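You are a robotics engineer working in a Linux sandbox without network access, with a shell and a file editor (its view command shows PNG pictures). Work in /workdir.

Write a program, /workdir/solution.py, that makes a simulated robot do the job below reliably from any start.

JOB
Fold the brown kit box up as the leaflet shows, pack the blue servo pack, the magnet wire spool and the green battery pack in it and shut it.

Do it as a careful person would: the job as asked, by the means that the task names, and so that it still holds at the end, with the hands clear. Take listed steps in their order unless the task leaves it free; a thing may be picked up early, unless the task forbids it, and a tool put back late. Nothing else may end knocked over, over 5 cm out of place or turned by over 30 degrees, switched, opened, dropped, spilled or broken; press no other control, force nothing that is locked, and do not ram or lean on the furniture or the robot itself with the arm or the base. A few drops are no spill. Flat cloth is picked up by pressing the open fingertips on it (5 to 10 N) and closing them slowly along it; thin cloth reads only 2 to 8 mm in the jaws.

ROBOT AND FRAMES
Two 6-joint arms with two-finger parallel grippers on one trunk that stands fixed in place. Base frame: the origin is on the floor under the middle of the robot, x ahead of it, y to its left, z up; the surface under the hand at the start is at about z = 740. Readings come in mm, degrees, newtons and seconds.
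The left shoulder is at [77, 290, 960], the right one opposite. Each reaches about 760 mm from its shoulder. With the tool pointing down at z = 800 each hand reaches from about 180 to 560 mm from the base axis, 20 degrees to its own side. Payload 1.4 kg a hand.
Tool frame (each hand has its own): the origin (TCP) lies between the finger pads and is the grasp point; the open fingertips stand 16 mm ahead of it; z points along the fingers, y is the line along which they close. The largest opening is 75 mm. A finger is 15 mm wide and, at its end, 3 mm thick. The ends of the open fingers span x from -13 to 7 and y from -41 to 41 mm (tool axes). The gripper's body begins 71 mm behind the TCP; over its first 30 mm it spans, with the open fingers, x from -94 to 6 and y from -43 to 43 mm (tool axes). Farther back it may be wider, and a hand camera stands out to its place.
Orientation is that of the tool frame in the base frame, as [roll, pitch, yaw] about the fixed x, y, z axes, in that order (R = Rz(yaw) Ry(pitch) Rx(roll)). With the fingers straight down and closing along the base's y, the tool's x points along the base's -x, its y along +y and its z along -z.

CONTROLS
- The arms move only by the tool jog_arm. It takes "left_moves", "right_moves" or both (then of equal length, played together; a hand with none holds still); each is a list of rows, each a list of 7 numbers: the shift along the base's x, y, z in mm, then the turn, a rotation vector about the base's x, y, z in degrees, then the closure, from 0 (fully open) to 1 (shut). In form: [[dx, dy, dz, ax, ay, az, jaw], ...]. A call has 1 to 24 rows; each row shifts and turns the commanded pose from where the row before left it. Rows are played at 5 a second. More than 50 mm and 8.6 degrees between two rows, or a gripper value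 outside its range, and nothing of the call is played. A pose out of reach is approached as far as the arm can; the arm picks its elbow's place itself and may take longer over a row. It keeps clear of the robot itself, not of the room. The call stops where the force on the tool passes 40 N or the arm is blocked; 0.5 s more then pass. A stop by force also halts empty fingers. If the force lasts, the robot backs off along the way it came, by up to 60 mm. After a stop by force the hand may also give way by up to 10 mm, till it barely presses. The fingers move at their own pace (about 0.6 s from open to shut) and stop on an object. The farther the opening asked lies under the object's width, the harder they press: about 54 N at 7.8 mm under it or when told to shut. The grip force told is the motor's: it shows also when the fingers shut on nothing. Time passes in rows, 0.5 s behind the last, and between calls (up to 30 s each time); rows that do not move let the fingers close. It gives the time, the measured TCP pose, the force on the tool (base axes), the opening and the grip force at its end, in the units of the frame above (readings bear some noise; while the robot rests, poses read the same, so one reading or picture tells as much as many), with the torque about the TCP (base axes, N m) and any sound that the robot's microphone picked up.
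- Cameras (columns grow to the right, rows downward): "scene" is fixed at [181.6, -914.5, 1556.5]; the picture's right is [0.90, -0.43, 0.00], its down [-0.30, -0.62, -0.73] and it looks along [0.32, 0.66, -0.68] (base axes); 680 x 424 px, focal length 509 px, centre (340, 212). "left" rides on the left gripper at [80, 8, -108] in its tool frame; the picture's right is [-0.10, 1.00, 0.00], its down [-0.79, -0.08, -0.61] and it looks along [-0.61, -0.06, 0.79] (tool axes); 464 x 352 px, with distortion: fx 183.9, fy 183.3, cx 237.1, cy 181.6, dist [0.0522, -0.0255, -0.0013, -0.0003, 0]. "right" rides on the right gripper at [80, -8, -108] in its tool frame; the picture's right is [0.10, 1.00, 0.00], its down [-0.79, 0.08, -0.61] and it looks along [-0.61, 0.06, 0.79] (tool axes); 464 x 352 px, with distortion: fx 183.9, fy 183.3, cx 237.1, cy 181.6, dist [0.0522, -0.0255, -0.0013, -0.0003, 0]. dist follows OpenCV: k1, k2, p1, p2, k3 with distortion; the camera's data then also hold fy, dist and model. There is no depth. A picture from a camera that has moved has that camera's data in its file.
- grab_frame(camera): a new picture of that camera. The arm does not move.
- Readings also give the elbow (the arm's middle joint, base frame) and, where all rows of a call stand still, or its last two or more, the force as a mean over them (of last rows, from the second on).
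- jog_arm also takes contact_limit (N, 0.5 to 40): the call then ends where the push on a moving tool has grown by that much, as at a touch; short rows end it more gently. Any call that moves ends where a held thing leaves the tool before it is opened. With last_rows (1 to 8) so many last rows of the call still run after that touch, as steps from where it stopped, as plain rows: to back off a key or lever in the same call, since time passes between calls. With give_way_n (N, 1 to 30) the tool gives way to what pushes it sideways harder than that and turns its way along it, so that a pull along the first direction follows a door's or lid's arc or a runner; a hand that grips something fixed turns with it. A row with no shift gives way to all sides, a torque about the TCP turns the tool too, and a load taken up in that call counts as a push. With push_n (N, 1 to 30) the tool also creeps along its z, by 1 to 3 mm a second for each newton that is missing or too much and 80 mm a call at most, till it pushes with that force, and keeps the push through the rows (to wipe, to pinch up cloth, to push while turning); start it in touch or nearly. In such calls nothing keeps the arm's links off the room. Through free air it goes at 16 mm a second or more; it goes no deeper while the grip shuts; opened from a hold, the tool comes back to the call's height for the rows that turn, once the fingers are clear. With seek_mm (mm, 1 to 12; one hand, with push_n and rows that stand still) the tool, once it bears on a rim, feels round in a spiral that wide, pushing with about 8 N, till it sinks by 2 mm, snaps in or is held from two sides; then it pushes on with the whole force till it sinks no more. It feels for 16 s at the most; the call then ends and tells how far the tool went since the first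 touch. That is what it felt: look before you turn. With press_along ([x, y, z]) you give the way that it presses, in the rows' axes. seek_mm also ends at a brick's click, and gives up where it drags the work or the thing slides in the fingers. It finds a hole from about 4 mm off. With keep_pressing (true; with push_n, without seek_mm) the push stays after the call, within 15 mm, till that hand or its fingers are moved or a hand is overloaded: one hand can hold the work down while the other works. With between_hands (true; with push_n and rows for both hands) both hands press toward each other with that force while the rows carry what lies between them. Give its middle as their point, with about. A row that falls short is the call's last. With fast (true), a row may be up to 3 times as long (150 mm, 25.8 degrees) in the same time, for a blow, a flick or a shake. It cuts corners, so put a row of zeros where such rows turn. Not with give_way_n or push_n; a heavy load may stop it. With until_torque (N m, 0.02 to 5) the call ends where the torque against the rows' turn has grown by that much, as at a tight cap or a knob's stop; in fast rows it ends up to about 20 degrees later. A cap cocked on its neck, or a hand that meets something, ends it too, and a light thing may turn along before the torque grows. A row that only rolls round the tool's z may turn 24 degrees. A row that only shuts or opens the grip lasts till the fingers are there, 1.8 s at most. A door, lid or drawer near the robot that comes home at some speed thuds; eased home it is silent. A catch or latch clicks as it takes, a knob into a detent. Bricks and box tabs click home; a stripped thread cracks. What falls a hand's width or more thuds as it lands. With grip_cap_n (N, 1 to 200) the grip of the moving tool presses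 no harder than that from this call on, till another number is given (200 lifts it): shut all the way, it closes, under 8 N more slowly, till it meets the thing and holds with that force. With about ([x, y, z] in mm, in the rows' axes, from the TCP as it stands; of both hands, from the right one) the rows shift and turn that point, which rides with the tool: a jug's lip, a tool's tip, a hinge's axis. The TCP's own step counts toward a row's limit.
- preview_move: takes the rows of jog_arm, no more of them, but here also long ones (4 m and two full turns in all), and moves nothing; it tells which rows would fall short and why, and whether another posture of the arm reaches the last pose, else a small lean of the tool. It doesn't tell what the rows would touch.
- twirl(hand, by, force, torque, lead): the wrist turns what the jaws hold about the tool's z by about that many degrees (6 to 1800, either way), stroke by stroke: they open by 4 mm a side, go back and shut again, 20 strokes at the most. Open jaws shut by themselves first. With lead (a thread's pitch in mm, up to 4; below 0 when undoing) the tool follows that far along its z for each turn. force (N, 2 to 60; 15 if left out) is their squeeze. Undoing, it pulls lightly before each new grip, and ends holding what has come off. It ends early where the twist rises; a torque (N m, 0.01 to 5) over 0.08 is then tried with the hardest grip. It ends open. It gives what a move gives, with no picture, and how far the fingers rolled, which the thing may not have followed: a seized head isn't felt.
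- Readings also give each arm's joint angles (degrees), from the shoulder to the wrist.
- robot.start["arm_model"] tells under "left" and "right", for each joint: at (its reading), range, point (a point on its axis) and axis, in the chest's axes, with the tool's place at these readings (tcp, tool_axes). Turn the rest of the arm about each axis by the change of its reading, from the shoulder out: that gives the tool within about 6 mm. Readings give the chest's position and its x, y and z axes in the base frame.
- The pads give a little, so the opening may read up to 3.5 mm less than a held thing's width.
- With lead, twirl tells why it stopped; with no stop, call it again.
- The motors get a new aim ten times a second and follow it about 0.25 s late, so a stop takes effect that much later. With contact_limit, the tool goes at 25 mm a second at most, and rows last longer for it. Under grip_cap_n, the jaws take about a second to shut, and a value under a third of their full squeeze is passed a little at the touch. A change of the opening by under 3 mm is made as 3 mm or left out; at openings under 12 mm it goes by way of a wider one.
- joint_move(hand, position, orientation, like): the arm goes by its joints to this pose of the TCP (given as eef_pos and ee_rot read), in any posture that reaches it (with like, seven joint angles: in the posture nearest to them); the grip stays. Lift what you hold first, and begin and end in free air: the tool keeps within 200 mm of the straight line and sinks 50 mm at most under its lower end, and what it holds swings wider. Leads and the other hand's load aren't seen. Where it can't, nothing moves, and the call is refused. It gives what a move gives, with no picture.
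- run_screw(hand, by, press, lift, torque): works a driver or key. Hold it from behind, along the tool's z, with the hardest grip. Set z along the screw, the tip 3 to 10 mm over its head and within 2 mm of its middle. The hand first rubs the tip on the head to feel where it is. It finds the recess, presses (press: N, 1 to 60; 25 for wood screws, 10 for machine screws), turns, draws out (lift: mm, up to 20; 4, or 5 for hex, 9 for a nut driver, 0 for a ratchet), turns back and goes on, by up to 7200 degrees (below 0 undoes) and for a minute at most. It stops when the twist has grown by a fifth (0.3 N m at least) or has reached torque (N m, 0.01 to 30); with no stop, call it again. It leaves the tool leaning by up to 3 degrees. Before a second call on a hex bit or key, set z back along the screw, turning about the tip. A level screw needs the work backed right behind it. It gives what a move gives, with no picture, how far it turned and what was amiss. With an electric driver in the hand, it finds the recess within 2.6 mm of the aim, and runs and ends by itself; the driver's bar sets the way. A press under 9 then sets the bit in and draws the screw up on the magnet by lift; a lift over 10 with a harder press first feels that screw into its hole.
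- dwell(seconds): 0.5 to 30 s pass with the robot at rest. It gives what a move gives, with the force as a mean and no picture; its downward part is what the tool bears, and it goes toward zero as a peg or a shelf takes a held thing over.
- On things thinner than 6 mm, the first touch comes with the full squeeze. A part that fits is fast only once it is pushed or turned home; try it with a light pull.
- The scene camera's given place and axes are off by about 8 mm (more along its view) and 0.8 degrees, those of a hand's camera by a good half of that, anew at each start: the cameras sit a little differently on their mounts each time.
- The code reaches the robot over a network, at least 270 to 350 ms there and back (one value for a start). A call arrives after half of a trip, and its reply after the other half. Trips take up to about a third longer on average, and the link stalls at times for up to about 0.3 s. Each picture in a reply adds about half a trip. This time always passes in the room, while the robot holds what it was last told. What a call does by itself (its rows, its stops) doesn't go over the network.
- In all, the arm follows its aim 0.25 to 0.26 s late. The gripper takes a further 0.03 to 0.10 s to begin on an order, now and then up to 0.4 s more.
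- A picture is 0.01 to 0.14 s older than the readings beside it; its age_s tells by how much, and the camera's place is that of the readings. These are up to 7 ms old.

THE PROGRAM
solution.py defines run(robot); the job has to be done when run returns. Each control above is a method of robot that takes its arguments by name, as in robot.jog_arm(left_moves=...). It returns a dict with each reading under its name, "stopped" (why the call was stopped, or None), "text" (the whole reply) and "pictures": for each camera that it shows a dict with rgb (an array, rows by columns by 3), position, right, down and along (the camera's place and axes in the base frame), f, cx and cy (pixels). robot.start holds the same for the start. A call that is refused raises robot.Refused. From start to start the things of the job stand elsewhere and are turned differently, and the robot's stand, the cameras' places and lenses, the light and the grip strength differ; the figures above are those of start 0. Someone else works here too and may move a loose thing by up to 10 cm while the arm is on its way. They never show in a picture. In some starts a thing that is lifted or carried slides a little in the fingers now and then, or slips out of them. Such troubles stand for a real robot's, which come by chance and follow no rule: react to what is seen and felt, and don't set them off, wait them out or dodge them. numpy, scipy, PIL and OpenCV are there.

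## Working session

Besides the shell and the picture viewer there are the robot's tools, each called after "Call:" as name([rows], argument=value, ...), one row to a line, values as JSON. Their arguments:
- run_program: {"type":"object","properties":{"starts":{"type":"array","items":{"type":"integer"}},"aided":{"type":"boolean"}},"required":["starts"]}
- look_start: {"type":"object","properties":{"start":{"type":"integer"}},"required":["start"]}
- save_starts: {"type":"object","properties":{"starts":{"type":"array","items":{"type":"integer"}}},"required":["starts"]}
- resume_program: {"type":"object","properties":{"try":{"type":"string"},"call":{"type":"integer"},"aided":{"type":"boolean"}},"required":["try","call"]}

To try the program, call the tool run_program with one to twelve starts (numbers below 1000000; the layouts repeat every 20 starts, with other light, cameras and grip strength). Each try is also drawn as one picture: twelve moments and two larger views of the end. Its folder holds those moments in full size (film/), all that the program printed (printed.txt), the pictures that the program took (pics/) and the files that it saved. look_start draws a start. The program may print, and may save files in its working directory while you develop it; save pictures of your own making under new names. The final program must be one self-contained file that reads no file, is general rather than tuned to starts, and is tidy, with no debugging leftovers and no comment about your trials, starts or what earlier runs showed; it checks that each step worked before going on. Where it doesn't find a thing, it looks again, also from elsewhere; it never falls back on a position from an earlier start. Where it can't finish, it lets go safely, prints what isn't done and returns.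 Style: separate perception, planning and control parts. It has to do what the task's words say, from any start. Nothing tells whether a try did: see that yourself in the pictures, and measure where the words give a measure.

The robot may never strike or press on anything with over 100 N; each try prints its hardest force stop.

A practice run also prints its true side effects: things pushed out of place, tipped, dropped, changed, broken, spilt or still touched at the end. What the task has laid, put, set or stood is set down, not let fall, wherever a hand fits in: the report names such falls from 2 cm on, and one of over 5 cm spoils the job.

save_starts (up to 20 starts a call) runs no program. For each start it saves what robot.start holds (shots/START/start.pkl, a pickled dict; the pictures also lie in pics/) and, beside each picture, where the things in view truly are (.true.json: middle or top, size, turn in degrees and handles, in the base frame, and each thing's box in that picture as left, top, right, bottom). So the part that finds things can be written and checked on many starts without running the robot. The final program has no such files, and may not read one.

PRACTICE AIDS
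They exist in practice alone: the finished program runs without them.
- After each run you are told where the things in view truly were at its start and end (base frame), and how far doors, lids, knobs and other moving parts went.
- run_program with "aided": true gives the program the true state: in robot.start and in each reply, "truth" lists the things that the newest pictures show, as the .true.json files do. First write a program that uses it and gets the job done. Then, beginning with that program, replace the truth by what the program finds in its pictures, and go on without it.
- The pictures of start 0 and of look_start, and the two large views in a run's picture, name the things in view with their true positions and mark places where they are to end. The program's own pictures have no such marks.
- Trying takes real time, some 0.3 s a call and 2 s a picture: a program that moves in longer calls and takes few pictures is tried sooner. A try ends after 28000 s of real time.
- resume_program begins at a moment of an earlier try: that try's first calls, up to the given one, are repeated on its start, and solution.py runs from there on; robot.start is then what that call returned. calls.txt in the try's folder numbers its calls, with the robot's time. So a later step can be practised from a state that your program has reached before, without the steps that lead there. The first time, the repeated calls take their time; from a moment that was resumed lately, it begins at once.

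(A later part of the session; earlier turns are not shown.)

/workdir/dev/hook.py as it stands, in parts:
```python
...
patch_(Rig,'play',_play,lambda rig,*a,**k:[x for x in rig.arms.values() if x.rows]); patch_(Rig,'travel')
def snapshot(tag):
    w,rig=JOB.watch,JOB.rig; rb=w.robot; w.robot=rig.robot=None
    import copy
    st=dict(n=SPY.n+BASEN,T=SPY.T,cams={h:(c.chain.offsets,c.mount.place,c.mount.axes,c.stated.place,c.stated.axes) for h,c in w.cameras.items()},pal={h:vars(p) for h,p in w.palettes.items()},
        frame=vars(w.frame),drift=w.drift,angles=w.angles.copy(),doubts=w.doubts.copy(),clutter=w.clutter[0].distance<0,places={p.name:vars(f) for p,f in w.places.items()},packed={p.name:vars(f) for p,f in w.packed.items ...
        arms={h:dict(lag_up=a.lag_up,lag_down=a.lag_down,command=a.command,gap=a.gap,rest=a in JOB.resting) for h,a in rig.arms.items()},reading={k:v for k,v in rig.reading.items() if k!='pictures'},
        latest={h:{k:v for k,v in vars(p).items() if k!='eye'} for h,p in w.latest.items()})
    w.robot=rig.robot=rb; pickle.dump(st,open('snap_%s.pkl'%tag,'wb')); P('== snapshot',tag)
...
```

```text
truly, at the end (base frame, mm): brown kit box middle [346.0, -96.0, 741.0], turned 175.0 degrees; blue servo pack middle [313.0, -119.0, 755.0], turned 171.0 degrees; brown kit box inside top [346.0, -98.0, 743.0], turned 175.0 degrees; magnet wire spool middle [384.0, -94.0, 754.0], turned 46.0 degrees; green battery pack middle [313.0, -66.0, 754.0], turned -3.0 degrees; red t-shirt middle [345.0, 402.0, 775.0], its own corners (two of the hem, then the upper outer ends) [[299.0, 396.0, 743.0], [340.0, 389.0, 741.0], [391.0, 330.0, 741.0], [325.0, 504.0, 741.0]], the middle of its top edge [398.0, 416.0, 747.0], 20% lying open; folded blue t-shirt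 middle [394.0, -358.0, 771.0], turned -90.0 degrees; folded blue t-shirt middle [398.0, -354.0, 750.0], turned -92.0 degrees; brown kit box back wall middle [340.0, -171.0, 766.0], turned to 87.6 degrees (shut 90.0, open 0.0); brown kit box right back ear middle [284.0, -163.0, 766.0], turned to 89.4 degrees (shut 90.0, open 0.0); brown kit box left back ear middle [397.0, -172.0, 766.0], turned to 89.4 degrees (shut 90.0, open 0.0); brown kit box lid middle [346.0, -103.0, 788.0], turned to 94.6 degrees (shut 90.0, open 0.0); blue tray middle [329.0, -570.0, 757.0], turned -90.0 degrees; brown kit box right lid wing middle [268.0, -94.0, 769.0], turned to 95.0 degrees (shut 90.0, open 0.0); brown kit box right side middle [262.0, -89.0, 766.0], turned to 89.6 degrees (shut 90.0, open 0.0); brown kit box left lid wing middle [426.0, -107.0, 769.0], turned to 87.9 degrees (shut 90.0, open 0.0)
truly, parts that move: brown kit box back wall turns from 90 (shut) to 0 (open) degrees: -0 at the start, -1.6 to 90.5 on the way, 87.6 at the end; brown kit box lid turns from 90 (shut) to 0 (open) degrees: 0 at the start, -0.2 to 94.6 on the way, 94.6 at the end; brown kit box inner wall turns from 90 (shut) to 0 (open) degrees: 0 at the start, 0 to 137.6 on the way, 94.1 at the end; brown kit box wall top turns from 90 (shut) to 0 (open) degrees: -0 at the start, -0.5 to 87.8 on the way, 85 at the end; brown kit box right back ear turns from 90 (shut) to 0 (open) degrees: 0 at the start, -26.9 to 157.2 on the way, 89.4 at the end; brown kit box right lid wing turns from 90 (shut) to 0 (open) degrees: 0 at the start, 0 to 170.1 on the way, 95 at the end; brown kit box left front ear turns from 90 (shut) to 0 (open) degrees: -0 at the start, -27 to 155.3 on the way, 89.6 at the end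; brown kit box front wall turns from 90 (shut) to 0 (open) degrees: -0 at the start, -0.2 to 90.7 on the way, 89.4 at the end

start 36: the program ran to its end; ended at 1071 s after 448 calls; force stops 0; side effects: none; picture: runs/084_start36/film.png
truly, at the start (base frame, mm): brown kit box middle [397.0, 133.0, 741.0], turned -179.0 degrees; blue servo pack middle [580.0, 218.0, 752.0], turned -103.0 degrees; brown kit box inside top [397.0, 131.0, 743.0], turned -179.0 degrees; magnet wire spool middle [603.0, 122.0, 751.0], turned -113.0 degrees; green battery pack middle [595.0, -56.0, 751.0], turned -14.0 degrees; brown kit box right lid wing middle [303.0, -65.0, 741.0], turned to 0.0 degrees (shut 90.0, open 0.0); brown kit box right front ear middle [286.0, 231.0, 741.0], turned to -0.0 degrees (shut 90.0, open 0.0); brown kit box right back ear middle [290.0, 32.0, 741.0], turned to 0.0 degrees (shut 90.0, open 0.0); brown kit box wall top middle [394.0, 260.0, 741.0], turned to -0.0 degrees (shut 90.0, open 0.0); brown kit box front wall middle [395.0, 232.0, 741.0], turned to -0.0 degrees (shut 90.0, open 0.0); brown kit box inner wall middle [394.0, 287.0, 741.0], turned to 0.0 degrees (shut 90.0, open 0.0); brown kit box right side middle [288.0, 131.0, 741.0], turned to -0.0 degrees (shut 90.0, open 0.0); brown kit box lid middle [401.0, -60.0, 741.0], turned to 0.0 degrees (shut 90.0, open 0.0); brown kit box back wall middle [399.0, 34.0, 741.0], turned to -0.0 degrees (shut 90.0, open 0.0); brown kit box lid flap middle [402.0, -150.0, 741.0], turned to 0.0 degrees (shut 90.0, open 0.0); red t-shirt middle [345.0, 452.0, 775.0], its own corners (two of the hem, then the upper outer ends) [[300.0, 446.0, 743.0], [340.0, 439.0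, 741.0], [391.0, 379.0, 741.0], [325.0, 553.0, 741.0]], the middle of its top edge [399.0, 466.0, 747.0], 20% lying open
truly, at the end (base frame, mm): brown kit box middle [297.0, -59.0, 741.0], turned 178.0 degrees; blue servo pack middle [266.0, -87.0, 755.0], turned -6.0 degrees; brown kit box inside top [297.0, -60.0, 743.0], turned 178.0 degrees; magnet wire spool middle [328.0, -57.0, 754.0], turned -77.0 degrees; green battery pack middle [264.0, -33.0, 754.0], turned -3.0 degrees; folded blue t-shirt middle [394.0, -303.0, 771.0], turned -86.0 degrees; red t-shirt middle [345.0, 452.0, 775.0], its own corners (two of the hem, then the upper outer ends) [[300.0, 446.0, 743.0], [340.0, 439.0, 741.0], [391.0, 379.0, 741.0], [325.0, 553.0, 741.0]], the middle of its top edge [399.0, 466.0, 747.0], 20% lying open; folded blue t-shirt middle [399.0, -299.0, 750.0], turned -88.0 degrees; blue tray middle [329.0, -520.0, 757.0], turned -90.0 degrees; brown kit box back wall middle [294.0, -134.0, 766.0], turned to 87.8 degrees (shut 90.0, open 0.0); brown kit box right back ear middle [237.0, -128.0, 766.0], turned to 89.5 degrees (shut 90.0, open 0.0); brown kit box left back ear middle [350.0, -133.0, 766.0], turned to 89.4 degrees (shut 90.0, open 0.0); brown kit box lid middle [296.0, -66.0, 788.0], turned to 94.3 degrees (shut 90.0, open 0.0); brown kit box right lid wing middle [219.0, -60.0, 769.0], turned to 94.2 degrees (shut 90.0, open 0.0); brown kit box left lid wing middle [375.0, -66.0, 769.0], turned to 94.1 degrees (shut 90.0, open 0.0); brown kit box right side middle [213.0, -55.0, 766.0], turned to 89.8 degrees (shut 90.0, open 0.0)
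truly, parts that move: brown kit box right lid wing turns from 90 (shut) to 0 (open) degrees: 0 at the start, 0 to 169.1 on the way, 94.2 at the end; brown kit box right front ear turns from 90 (shut) to 0 (open) degrees: -0 at the start, -26.9 to 149.3 on the way, 89.6 at the end; brown kit box right back ear turns from 90 (shut) to 0 (open) degrees: 0 at the start, -27.2 to 157.3 on the way, 89.5 at the end; brown kit box wall top turns from 90 (shut) to 0 (open) degrees: -0 at the start, -0.5 to 86.9 on the way, 83.2 at the end; brown kit box front wall turns from 90 (shut) to 0 (open) degrees: -0 at the start, -0.4 to 90.7 on the way, 89.4 at the end; brown kit box inner wall turns from 90 (shut) to 0 (open) degrees: 0 at the start, 0 to 139.3 on the way, 95.9 at the end; brown kit box right side turns from 90 (shut) to 0 (open) degrees: -0 at the start, -0 to 148 on the way, 89.8 at the end; brown kit box lid turns from 90 (shut) to 0 (open) degrees: 0 at the start, -0.5 to 94.3 on the way, 94.3 at the end
```

```bash
cd /workdir; for d in runs/084_*; do echo "== $d"; grep "snapshot\|FAILED\|ABORT\|CRASH\|STOP\|Not done\|not done" $d/out.txt | cut -c1-150 | tr '\n' ';' | sed 's/snapshot//g; s/  */ /g'; echo; done
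```

```text
== runs/084_start22
22/47 == 0;96/226 == 1;147/370 == 2;314/694 STOP ('stopped in row 20 (left hand): the arm was blocked; the commanded pose is now the measured one',);316/698 FAILED rolling the front wall over the front wall's tabs are not in their slots;318/704 == 3;392/878 == 4;426/978 == 5;440/1010 == 6;453/1037 == 7;467/1068 == 8;504/1140 == 9;
== runs/084_start24
22/46 == 0;108/260 == 1;153/385 == 2;259/612 == 3;369/876 == 4;389/931 == 5;403/961 == 6;419/994 == 7;436/1030 == 8;464/1082 == 9;
== runs/084_start25
22/46 == 0;116/272 == 1;162/399 == 2;250/598 STOP ('stopped in row 21 (left hand): the arm was blocked (hand on something outside); the commanded pose is now th;254/608 == 3;340/812 == 4;373/908 == 5;400/972 == 6;416/1007 == 7;428/1030 STOP ('the part has come down on something',);463/1101 == 8;488/1146 == 9;
== runs/084_start27
22/46 == 0;112/267 == 1;151/376 == 2;237/564 == 3;312/732 == 4;338/804 == 5;352/832 == 6;366/862 == 7;379/888 == 8;404/933 == 9;
== runs/084_start28
22/47 == 0;126/303 STOP ('stopped in row 1 (left hand): the force on the tool passed its limit at 40 N (the readings are from after th;129/311 == 1;180/454 == 2;257/630 == 3;364/885 == 4;397/981 == 5;415/1021 == 6;428/1046 == 7;454/1099 == 8;479/1145 == 9;
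== runs/084_start29
22/48 == 0;127/308 == 1;178/456 == 2;321/838 == 3;417/1094 == 4;455/1202 == 5;480/1255 == 6;495/1283 == 7;522/1344 == 8;576/1429 == 9;
== runs/084_start30
22/46 == 0;145/338 == 1;189/462 == 2;312/712 == 3;387/884 == 4;450/1033 == 5;489/1107 == 6;511/1154 == 7;570/1262 == 8;614/1364 == 9;
== runs/084_start31
22/46 == 0;97/233 STOP ('stopped in row 2 (left hand): the force on the tool passed its limit at 40 N (the readings are from after th;133/324 == 1;187/473 STOP ('stopped in row 6 (right hand): the force on the tool passed its limit at 40 N (the readings are from after t;202/511 == 2;288/707 == 3;397/972 STOP ('stopped in row 9 (right hand): the force on the tool passed its limit at 40 N (the readings are from after t;419/1022 == 4;453/1122 == 5;472/1164 == 6;485/1189 == 7;520/1272 == 8;546/1321 == 9;
== runs/084_start33
22/47 == 0;119/275 == 1;166/409 FAILED folding in the ears the box was lost from view;168/416 ABORT Failed('the box was lost from view');
== runs/084_start34
22/46 == 0;84/193 STOP ('stopped in row 6 (left hand): the force on the tool passed its limit at 40 N (the readings are from after th;102/240 STOP ('stopped in row 8 (left hand): the force on the tool passed its limit at 40 N (the readings are from after th;150/356 == 1;214/531 == 2;289/698 == 3;378/898 == 4;413/992 == 5;429/1030 == 6;450/1078 == 7;477/1134 == 8;562/1278 FAILED shutting the lid the lid doesn't stay shut;563/1283 == 9;
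== runs/084_start36
22/45 == 0;119/288 == 1;170/425 == 2;248/609 == 3;332/809 == 4;366/911 == 5;379/939 == 6;392/964 == 7;417/1012 == 8;446/1066 == 9;
== runs/084_start37
22/47 == 0;88/218 STOP ('stopped in row 10 (left hand): the force on the tool passed its limit at 51 N (the readings are from after t;147/361 STOP ('stopped in row 5 (left hand): the force on the tool passed its limit at 40 N (the readings are from after th;176/434 == 1;227/575 == 2;299/746 == 3;396/982 == 4;432/1085 == 5;445/1111 == 6;458/1136 == 7;485/1197 == 8;513/1247 == 9;
```

```bash
cd /workdir; cat src/g_job.py
```

```text
# =====================================================================================================
# The job
# =====================================================================================================

SIDES = [Crease(name + " side", 84 * way * X, way * X, 49.5, 45, 164, 84, firm_grip=26) for name, way in (("far", 1), ("near", -1))]
WINGS = [Crease(name + " wing", vec(79.5 * way, -208, 0), way * X, 41.5, 18, 176, 84) for name, way in (("far", 1), ("near", -1))]
FLAP = Crease("flap", vec(0, -262.7, 0), -Y, 40, 35, 94, 37, steep=90)
FRONT = Crease("front wall", vec(0, 71.2, 0), Y, 50, 25, 90, 85)
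EARS = [Ear("far back ear", 1, -1), Ear("near back ear", -1, -1), Ear("far front ear", 1, 1), Ear("near front ear", -1, 1)]
FRONT_FOLDS = "front wall", "wall top", "inner wall"
ROLLING = Peeling(0, 0), Raising(15, 3), Hooking(46, 5), Tucking(22, 64)
LID_FOLDS = "back wall", "lid", "flap"
LIFTING, PUSHING, SHUTTING = Lifting(0, 0, 40), Pushing(12, 2, 58), Shutting(36, 4, 58)
EAR_HOLD, LID_HOLD = Hold((-180, 135), (40, 28), 16), LidHold((20,), (35, 16), 13)
FRONT_HOLD, TUCK_HOLD = Hold((-30,), (25, 12), 20), Hold((-180,), (40, 28), 16)

# How the folds may come out, as angle and doubt.
ROLLED = {"front wall": (90, 0), "wall top": (86, 0), "inner wall": (93, 0), "far side": (89.5, 0), "near side": (89.5, 0),
          "far front ear": (90, 0), "near front ear": (90, 0)}
CURLED = {"front wall": (24, 14), "wall top": (5, 8), "inner wall": (58, 16)}
UNROLLED = {"front wall": (45, 18), "wall top": (35, 16), "inner wall": (60, 16), "far side": (85, 4), "near side": (85, 4),
            "far front ear": (88, 8), "near front ear": (88, 8)}
SHUT = {"back wall": (90, 1), "lid": (87, 5), "flap": (90, 0), "far wing": (90, 0), "near wing": (90, 0)}
LOWERED = {"back wall": (89, 2), "lid": (63, 8), "flap": (63, 8), "far wing": (93, 2), "near wing": (93, 2)}
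DRAWN = {"back wall": (87, 3), "lid": (77, 6), "flap": (82, 10)}
TUCKED, STANDING = {"back wall": (87, 2), "lid": (86, 4), "flap": (93, 4)}, {"back wall": (88, 2), "lid": (78, 4), "flap": (76, 12)}
SPRUNG = {"back wall": (50, 12), "lid": (45, 12), "flap": (55, 18)}

SURVEY = [((400, 190, 140), -60, (-8, 8)), ((470, 90, 125), 10, (-22, 10)), ((350, 110, 130), -115, (5, -12))]
SEARCH = [((330, 170, 225), -15, (0, 0)), ((430, 90, 225), 0, (-15, 5)), ((350, 130, 225), -100, (0, 0)), ((330, 260, 215), 45, (0, 0))]


class Job:
    def __init__(self, robot):
        self.watch = Watch(robot)
        self.rig = Rig(robot, self.watch.chains)
        self.hands = Hands(self.rig)
        self.resting, self.holding = set(), set()
        self.carried = None

    # ----- getting about -----

    def site(self, box=False, without=None):
        return Site(self.watch.chains, self.watch.frame, self.watch.slabs(box, without))

    def travel(self, arm, pose):
        self.resting.discard(arm)
        self.rig.travel(arm, pose, self.watch.slabs(without=self.carried and self.carried[0].part))

    def rest(self, *arms):
        for arm in arms:
            if arm in self.holding:
                self.holding.remove(arm)
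                self.hands.withdraw(arm)
            if arm not in self.resting:
                position, axes = REST[arm.hand]
                self.travel(arm, Pose(position - TABLE_Z * Z, axes, ZERO, FULL_GAP).moved(BASE, arm.frame))
                self.resting.add(arm)

    def take(self, hand):
        """An arm to work with; the other one makes way unless it is holding the box."""
        arm, other = self.rig[hand], self.rig[other_hand(hand)]
        if other not in self.holding:
            self.rest(other)
        arm.frame = self.watch.frame
        return arm

    # ----- looking -----

    def go_to_lookout(self, arm, place, yaw, tilt):
        """The place is given for the left hand."""
        side, arm.frame = vec(1, 1 if arm.hand == "left" else -1, 1), BASE
        self.travel(arm, Pose(place * side, tool_axes(side[1] * yaw, vec(*tilt, 0) * side), ZERO, FULL_GAP))

    def survey(self):
        watch, start = self.watch, self.rig.robot.start["pictures"]
        for attempt in range(3):
            self.rest(*self.rig.arms.values())
            scene, pictures = [Picture(start["scene"]), watch.grab("scene")], {}
            for hand in HANDS:
                arm = self.take(hand)
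                pictures[hand] = [Picture(start[hand])] * (attempt == 0) + [watch.grab(hand)]
                for place, yaw, tilt in SURVEY:
                    self.go_to_lookout(arm, place + attempt * vec(-25, -20, 25), yaw, tilt)
                    pictures[hand].append(watch.grab(hand))
            found = watch.survey(scene, pictures)
            for arm in self.rig.arms.values():
                arm.take_up(arm.command)
            if found:
                return
        raise Failed("the blank was not found")

    def glance(self, arm, panels=()):
        frame = self.watch.see_box(arm.hand)
        arm.frame = frame or arm.frame
        return frame is not None and self.watch.sure_of(panels)

    def inspect(self, arm, panels=()):
        """Look at the box and these folds from the places that promise to tell the most."""
        watch, numbers = self.watch, panel_numbers(*panels)
        spot = Shape(watch.angles).rim_points()[np.isin(RIMS.panel, numbers or [0])].mean(0)
        arm.frame, frame = watch.frame, watch.frame

        def doubt(pose):
            seen = watch.foresee(arm.hand, *pose.tool(frame))
            way = np.abs(arm.chain.joints(*pose.tool(frame)) - arm.q).max()
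            return seen.doubts[numbers].sum() + seen.doubt_at(spot) + way / 60

        poses = viewpoints(self.site(box=True), arm.hand, spot, self.rig[other_hand(arm.hand)].balls)
        found = False
        for pose in sorted(poses, key=doubt)[:4]:
            self.travel(arm, pose.moved(frame, arm.frame))
            found |= self.glance(arm)
            if found and watch.sure_of(panels):
                break
        if not found:
            self.search_box(arm)

    def search_box(self, arm):
        """Look all over the table for the box, which may be folded otherwise than was thought."""
        for panel in PANELS:
            self.watch.disturb(panel, 12 * (self.watch.angle(panel) > 2))
        for lookout in SEARCH:
            self.go_to_lookout(arm, *lookout)
            if self.glance(arm):
                return
        raise Failed("the box was lost from view")

    def look(self, arm, panels=()):
        if not self.glance(arm, panels):
            self.inspect(arm, panels)

    def search(self, part):
        """Look all over the table for a part."""
        for hand in HANDS:
            arm = self.take(hand)
            for lookout in SEARCH:
                self.go_to_lookout(arm, *lookout)
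                self.glance(arm)
                if self.watch.see_parts(hand, [part]):
                    return
        raise Failed("the %s was not found" % part.name)

    def approach(self, step, hover=None, panels=(), hands=None, avoid=(), box=False):
        """Plan a step and bring a hand above it; plan anew if the box turns out to lie elsewhere."""
        for holder in self.holding:
            hands, avoid = [other_hand(holder.hand)], holder.outlines
        for _ in range(4):
            planned = self.watch.frame
            stance = choose(self.site(box), step, hands, avoid)
            if stance.room < LEAST_ROOM:
                raise Stopped("there is no room for the hand")
            arm, pose = self.take(stance.hand), hover(stance.values) if hover else step.poses(*stance.values)[0]
            self.travel(arm, pose)
            if not self.glance(arm, panels):
                self.inspect(arm, panels)
                self.travel(arm, pose)
                self.glance(arm)
            if planned.apart(self.watch.frame) < 25:
                return arm, stance.values
        raise Failed("the box doesn't stay in its place")

    # ----- placing and holding the box -----

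    def make_room(self, steps, later=()):
        """Slide the box by one of its standing walls to where these steps can be done."""
        watch = self.watch
        walls = [c for c in (*SIDES, FRONT) if watch.angle(c.panel) > 30] or [FLAP] * int(watch.angle(FLAP.panel) > 30)
        for _ in range(4 if walls else 0):
            goal = choose_station(self.site(), Shape(watch.angles).rim_points()[RIMS.crease == 0][::3], steps, later)
            if goal is None:
                return
            self.rest(*self.holding)
            kinds = tuple((c, watch.angle(c.panel), facing) for c in walls for facing in (0, 180))
            for share in (1, 0.5, 0.25):
                tow = Tow(kinds, watch.frame, watch.frame.toward(goal, share))
                if choose(self.site(), tow).room > 0:
                    break
            arm, values = self.approach(tow)
            if tow.start.apart(watch.frame) < 25:
                watch.disturb(values[0][0].panel, 6)
                watch.drift, watch.frame = 10, self.hands.tow(arm, tow, values)
                self.look(arm)

    def steady(self, hold, step, later=()):
        """See to it that one hand presses the box down, clear of where the other one has to work."""
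        for holder in self.holding:
            free = choose(self.site(), step, [other_hand(holder.hand)], holder.outlines)
            if holder.force.any() and free.hand in step.hands and free.room > min(choose(self.site(), step).room - 4, FAIR_ROOM):
                return
        self.rest(*self.holding)
        plans = []
        for hand in step.hands:
            first, *others = [choose(self.site(), due, [hand]) for due in (step, *later) if hand in due.hands]
            others = [stance for stance in others if stance.room > FAIR_ROOM]
            balls = np.vstack([stance.balls for stance in (first, *others)])
            room = min(first.room, choose(self.site(box=True), hold, [other_hand(hand)], balls).room)
            plans.append((min(room, 16) + 4 * len(others), other_hand(hand), balls))
        _, hand, balls = max(plans, key=lambda plan: plan[0])
        arm, values = self.approach(hold, hands=[hand], avoid=balls, box=True)
        self.holding.add(arm)
        self.hands.press_down(arm, hold.poses(*values)[1])

    # ----- folding -----

    def crease(self, c, later=()):
        watch, arm = self.watch, None
        for _ in range(15):
            if watch.angle(c.panel) >= c.enough:
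                return
            self.rest(*self.holding)
            self.make_room([c], later)
            keep = arm and choose(self.site(), c, [arm.hand]).room > FAIR_ROOM
            arm, values = self.approach(c, hands=[arm.hand] if keep else None)
            start = max(watch.angle(c.panel), 0)
            pinch = Pinch(c, start)
            watch.expect({c.panel: (max(pinch.rest - 10, start), 22)})
            for ear in EARS:
                if ear.wall == c.panel:
                    watch.disturb(ear.panel, 12 if pinch.bending else 3)
            if c in WINGS:
                watch.disturb(FLAP.panel, 5)
            self.hands.pinch_up(arm, pinch, values)
            self.look(arm, [c.panel])
        if watch.angle(c.panel) < c.enough - 6:
            raise Failed("the %s is not folded" % c.panel)

    def fold_sides(self):
        """The handier side comes first, as the blank can then be slid by it.  If both are out of reach, the
        lid's flap is raised to serve for that."""
        rooms = {c.panel: choose(self.site(), c).room for c in (*SIDES, FLAP)}
        first, second = sorted(SIDES, key=lambda c: -rooms[c.panel])
        if rooms[first.panel] < min(rooms[FLAP.panel], 6):
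            self.crease(FLAP)
        self.crease(first, [second])
        self.crease(second, EARS)

    def fold_ear(self, ear, later):
        watch = self.watch
        for _ in range(3):
            if watch.angle(ear.panel) >= EAR_ENOUGH:
                return
            self.make_room([ear], later)
            self.steady(EAR_HOLD, ear, later[:1])
            start = watch.angle(ear.panel)
            arm, values = self.approach(ear, lambda values: ear.astride(*values, start).raised(HOVER), [ear.panel, ear.wall])
            start, wall = watch.angle(ear.panel), watch.angle(ear.wall)
            watch.expect({ear.panel: (start, 6), ear.wall: (wall - 4, 9)}, {ear.panel: (60, 18), ear.wall: (wall, 5)})
            if self.hands.fold_ear(arm, ear, values, wall, start):
                watch.expect({ear.panel: (85, 6), ear.wall: (wall, 4)})
            self.look(arm, [ear.panel])
        if watch.angle(ear.panel) < EAR_ENOUGH - 10:
            raise Failed("the %s is not folded" % ear.panel)

    def fold_ears(self):
        for number, ear in enumerate(EARS):
            self.fold_ear(ear, EARS[number + 1:])

    def front_stroke(self):
        wall, top, inner = map(self.watch.angle, FRONT_FOLDS)
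        return front_stroke(max(wall, 0), top + inner)

    def work_front(self, arm, stroke, values):
        watch, hands = self.watch, self.hands
        unchanged = {name: (watch.angle(name), 5) for name in FRONT_FOLDS}
        if isinstance(stroke, Peeling):
            watch.expect({**unchanged, "front wall": (12, 9)})
            hands.peel_front(arm, stroke, values)
        elif isinstance(stroke, Raising):
            watch.expect({**unchanged, "front wall": (42, 14)})
            hands.raise_front(arm, stroke, values)
        elif isinstance(stroke, Hooking):
            watch.expect(unchanged, CURLED)
            if hands.hook_front(arm, stroke, values):
                watch.expect(CURLED)
        else:
            watch.expect(UNROLLED)
            if hands.tuck_front(arm, stroke, values):
                watch.expect(ROLLED)

    def roll_over(self):
        """The front wall springs back from upright unless the tabs hold it."""
        for _ in range(16):
            if isinstance(self.front_stroke(), Tucking) and self.watch.angle("front wall") > 80:
                return self.watch.expect(ROLLED)
            self.make_room(ROLLING)
            planned = self.front_stroke()
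            if isinstance(planned, Hooking):
                self.rest(*self.holding)
            elif isinstance(planned, Tucking):
                self.steady(TUCK_HOLD, planned)
            else:
                self.steady(FRONT_HOLD, planned, [ROLLING[1]])
            arm, values = self.approach(planned, panels=["front wall"])
            stroke = self.front_stroke()
            if type(stroke) is type(planned) and stroke.wall < 80:
                self.work_front(arm, stroke, values)
                self.look(arm, ["front wall"])
        raise Failed("the front wall's tabs are not in their slots")

    def fold_lid(self):
        self.crease(FLAP, WINGS)
        first, second = sorted(WINGS, key=lambda c: -choose(self.site(), c).room)
        self.crease(first, [second])
        self.crease(second, [LIFTING, PUSHING])

    def lid_stroke(self, kind=Lid):
        return kind(*map(self.watch.angle, LID_FOLDS))

    def raise_back_wall(self):
        watch = self.watch
        for _ in range(6):
            start = self.lid_stroke().start
            if start > 32:
                return self.make_room([SHUTTING])
            kind, steps = (Lifting, [LIFTING, PUSHING]) if start < 8 else (Pushing, [PUSHING])
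            self.make_room(steps, [SHUTTING])
            self.steady(LID_HOLD, steps[0], steps[1:])
            arm, values = self.approach(self.lid_stroke(kind), panels=LID_FOLDS[:2])
            stroke = self.lid_stroke(kind)
            if kind is Lifting:
                watch.expect({"back wall": (14, 8), "lid": (1, 2), "flap": (56, 8)})
                self.hands.lift_lid(arm, stroke, values)
            else:
                watch.expect({"back wall": (34, 10), "lid": (4, 3), "flap": (stroke.flap, 4)})
                self.hands.raise_lid(arm, stroke, values)
            self.look(arm, LID_FOLDS[:2])
        raise Failed("the back wall is not raised")

    # ----- packing and shutting -----

    def look_inside(self, arm, part):
        """Find a part in the box; if it doesn't show as lying flat, also from right above.  Gives its frame as the arm
        has to take it."""
        watch, arm.frame = self.watch, self.watch.frame
        self.glance(arm)
        place, fit = watch.find_packed(arm.hand, part)
        poses = viewpoints(self.site(box=True), arm.hand, place.origin, self.rig[other_hand(arm.hand)].balls, [(-35, 110)])
        for pose in sorted(poses, key=lambda pose: norm(turn_of(pose.axes @ arm.attitude.T)))[:3:2]:
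            if fit < PART_FOUND:
                self.travel(arm, pose)
                self.glance(arm)
                place, fit = max((place, fit), watch.find_packed(arm.hand, part), key=lambda find: find[1])
        watch.note_part(part, watch.frame.carrying(place) if fit > PART_GLIMPSED else None)
        if fit < PART_FOUND:
            watch.askew.add(part)
        return arm.frame.carrying(place) if fit > PART_GLIMPSED else None

    def pack(self, part):
        watch = self.watch
        self.rest(*self.holding)
        for attempt in range(8):
            lost = watch.place_of(part) is None
            if lost:
                self.search(part)
            if watch.seated(part):
                return
            source, inside = watch.place_of(part), part in watch.packed
            carry, stance = plan_carry(self.site(True, part), part, source, watch.frame.carrying(part.berth))
            if inside and (attempt > 3 or stance.room < 0):
                return
            if stance.room < LEAST_ROOM:
                watch.note_part(part, None)
                continue
            arm, taking = self.take(stance.hand), carry.taking(*stance.values)
            arm.frame = source
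            self.travel(arm, taking.backed(45).raised(HOVER))
            seen = self.look_inside(arm, part) if inside else watch.see_parts(arm.hand, {part, *watch.places}).get(part, lost and source)
            if not seen:
                watch.note_part(part, None)
            elif source.apart(part.like(seen, source)) < 30:
                arm.frame = part.like(seen, source)
                self.carried = carry, arm.frame, taking
                grip = self.hands.pick_up(arm, part, taking, part.span(stance.values[0][0]))
                if grip:
                    self.deliver(arm, carry, stance.values, grip)
                self.carried = None
        raise Failed("the %s is not in the box" % part.name)

    def deliver(self, arm, carry, values, grip):
        """Set the part down by where it is seen to sit in the jaws; into the box, by where that is seen from above it."""
        watch, part, setting, arrival = self.watch, carry.part, carry.setting(*values), carry.arrival(*values)
        source, berth, arm.frame = arm.frame, watch.frame.relative(carry.target), carry.target
        self.travel(arm, setting.raised(HOVER))
        for _ in range(3 if norm(berth.origin) < 70 else 0):
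            aimed = arm.frame
            self.look(arm)
            arm.frame = arm.frame.carrying(berth)
            if arm.frame.apart(aimed) < 15:
                break
            self.travel(arm, setting.raised(HOVER))
        foot = setting.place + setting.axes @ (watch.see_load(arm.hand, part, source, grip) - setting.point)
        setting.place = setting.place + (arrival.origin - foot) * vec(1, 1, 0)
        self.hands.set_down(arm, setting)
        watch.note_part(part, arm.frame.carrying(arrival))
        if part in watch.packed:
            self.look_inside(arm, part)
        else:
            watch.see_parts(arm.hand, [part])

    def lid_seen(self, arm, *cases):
        self.watch.expect(*cases)
        self.glance(arm)
        return self.lid_stroke(Shutting)

    def lead_flap(self, arm, stroke, values):
        """Draw the flap in until its edge is seen over the front wall, and squeeze it until it is seen inside."""
        self.lid_seen(arm, LOWERED)
        overlap = stroke.overlap
        for _ in range(5):
            if not self.hands.draw_flap(arm, stroke, values, overlap):
                continue
            seen, way = self.lid_seen(arm, DRAWN), 0
            while seen.landing < seen.outside and way < 20:
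                way += np.clip(seen.landing - seen.inside, 5, 13)
                self.hands.tuck_flap(arm, stroke, values, overlap, way)
                seen = self.lid_seen(arm, TUCKED, STANDING)
                if seen.start > 168 and seen.flap > 82:
                    return self.hands.press_lid(arm, stroke, values)
            overlap = min(overlap + 4, stroke.overlap + 10)

    def shut(self):
        watch = self.watch
        for _ in range(3):
            self.make_room([SHUTTING])
            stroke = self.lid_stroke(Shutting)
            arm, values = self.approach(stroke, stroke.overlook)
            overlooked = arm.frame
            self.travel(arm, stroke.poses(*values)[0])
            self.look(arm, LID_FOLDS[:2])
            if overlooked.apart(arm.frame) < 25:
                arm.frame, stroke = overlooked, self.lid_stroke(Shutting)
                self.travel(arm, stroke.poses(*values)[0])
                try:
                    self.hands.lower_lid(arm, stroke, values)
                    self.lead_flap(arm, stroke, values)
                finally:
                    watch.expect(SPRUNG, SHUT)
                self.hands.leave_lid(arm, stroke, values)
                self.look(arm, ["lid"])
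                if self.lid_stroke().start > 172:
                    return
        raise Failed("the lid doesn't stay shut")

    # ----- the whole -----

    def let_go(self):
        """Put back what is carried, and take the hands off the work.  Gives the arms that were at it."""
        busy = sorted(set(self.rig.arms.values()) - self.resting, key=lambda arm: (arm in self.holding, arm.hand))
        self.holding.clear()
        for arm in busy:
            if len(arm.load):
                carry, arm.frame, taking = self.carried
                if arm.width > min(carry.part.size) - 6:
                    self.travel(arm, taking.raised(HOVER))
                    self.hands.set_down(arm, taking)
                arm.load, self.carried = NOTHING, None
                self.watch.note_part(carry.part, None)
                self.watch.see_parts(arm.hand, [carry.part])
            self.hands.let_go(arm)
        return busy

    def persist(self, step, *arguments):
        """Do a step; after a stop, let go, look at the box afresh and go on from how it is."""
        for attempt in range(4):
            try:
                if attempt:
                    busy = self.let_go()
                    if busy and self.watch.clutter:
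                        self.watch.drift = 20
                        self.inspect(busy[0], self.watch.loose_panels())
                return step(*arguments)
            except Stopped as stop:
                trouble = stop
        raise Failed(trouble)

    def steps(self):
        return [("finding the things", self.survey), ("raising the sides", self.fold_sides), ("folding in the ears", self.fold_ears),
                ("rolling the front wall over", self.roll_over), ("folding the lid's flap and wings", self.fold_lid),
                ("raising the back wall", self.raise_back_wall), *[("packing the " + part.name, self.pack, part) for part in PARTS],
                ("shutting the lid", self.shut)]


def run(robot):
    job = Job(robot)
    steps = job.steps()
    try:
        while steps:
            job.persist(*steps[0][1:])
            steps.pop(0)
    except Failed as trouble:
        print("Not done: %s.  Cause: %s." % (", ".join(step[0] for step in steps), trouble))
    try:
        if steps:
            job.let_go()
        job.rest(*job.rig.arms.values())
    except Stopped as stop:
        print("The hands are not back at rest: %s." % stop)
```

```bash
cd /workdir; python dev/lv.py 084 33 2>&1 | sed -n 1,400p | cut -c1-260 | tail -90
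```

```text
22 survey True (420,88,-1) T(409,85,-2) 
22 == snapshot 0
25 P flap r 0 -16 8 r24 <12 12 10> |r flap 17/20(6) |r flap 17/20(4) |r flap 17/20
36 P flap r 0 -15 8 r24 <28 28 26> |r flap 52/54
41 station (421,82,-2) -> (420,116,23) -2>16 2s
43 TOW  r ['flap', (52.0), 0] -3 -9 r24 |r flap 51/54
50 P far side l 180 43 7 r17 <12 12 10> |l fs 21/20(5) |l fs 19/20
60 P far side l 180 43 8 r18 <20 20 24> |l fs 41/40
67 P far side l 180 43 8 r18 <28 28 28> |l fs 77/77 ffe 0/0 fbe 1/0(4) |l fbe 1/0
75 P far side l 180 44 7 r18 <47 47 50> |l fs 86/86 ffe -11/-12 fbe -11/-12(4)
84 P near side l 0 35 17 r23 <12 12 12> |l ns 11/10(7) |l ns 12/10
93 P near side l 0 34 16 r23 <18 18 14> |l ns 32/32(5) |l ns 31/32
102 P near side l 0 21 17 r23 <23 23 19 n3> |l ns 56/58
111 P near side l 0 19 17 r23 <36 36 32> |l ns 102/92 nfe 0/-42(12) nbe 6/-42(12)
119 == snapshot 1
119 station (421,114,22) -> (398,33,-5) -97>18 3s |l nfe 3/-42(12) nbe 7/-42(6)
121 TOW  l ['near side', (102.0), 0] -0 0 r24 |l ns 100/88 nfe 9/-42(11) nbe 8/-42(6) |l ns 100/88 nfe 1/-42 nbe 8(6)
127 PRESS_DOWN  l 135 6 13 18 3 8 r24 |r ns 99/88 nfe 1/-42 nbe 6(5)
130 FOLD_EAR far back ear r 90 0 r8 87 -13 |r fbe 83/83 nfe 1/-42 nbe 6/-42(5) |r nfe 1/-42 nbe 6/-42(5)
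137 FOLD_EAR far back ear r 90 0 r12 87 83 |r fbe 87/88 ns 102/88 nfe 1/-42 nbe 6/-42(5) |r ns 102/88 nfe 1/-42 nbe 2/-42
144 FOLD_EAR near back ear r -90 23 r24 102 2 |r m0.85/131 NONET(395,32,-5) ns 98/88(9) nfe 1/-42 nbe 2/-42(6) |r m0.93/130 NONET(395,32,-5) ns 98/88(9) nfe 1/-42 nbe 2/-
166 FAILED folding in the ears the box was lost from view
166 LETGO
168 ABORT Failed('the box was lost from view')
168 end ffe=-12 nfe=-42 fs=85 ns=88 fbe=88 flap=53 cpu 42
```

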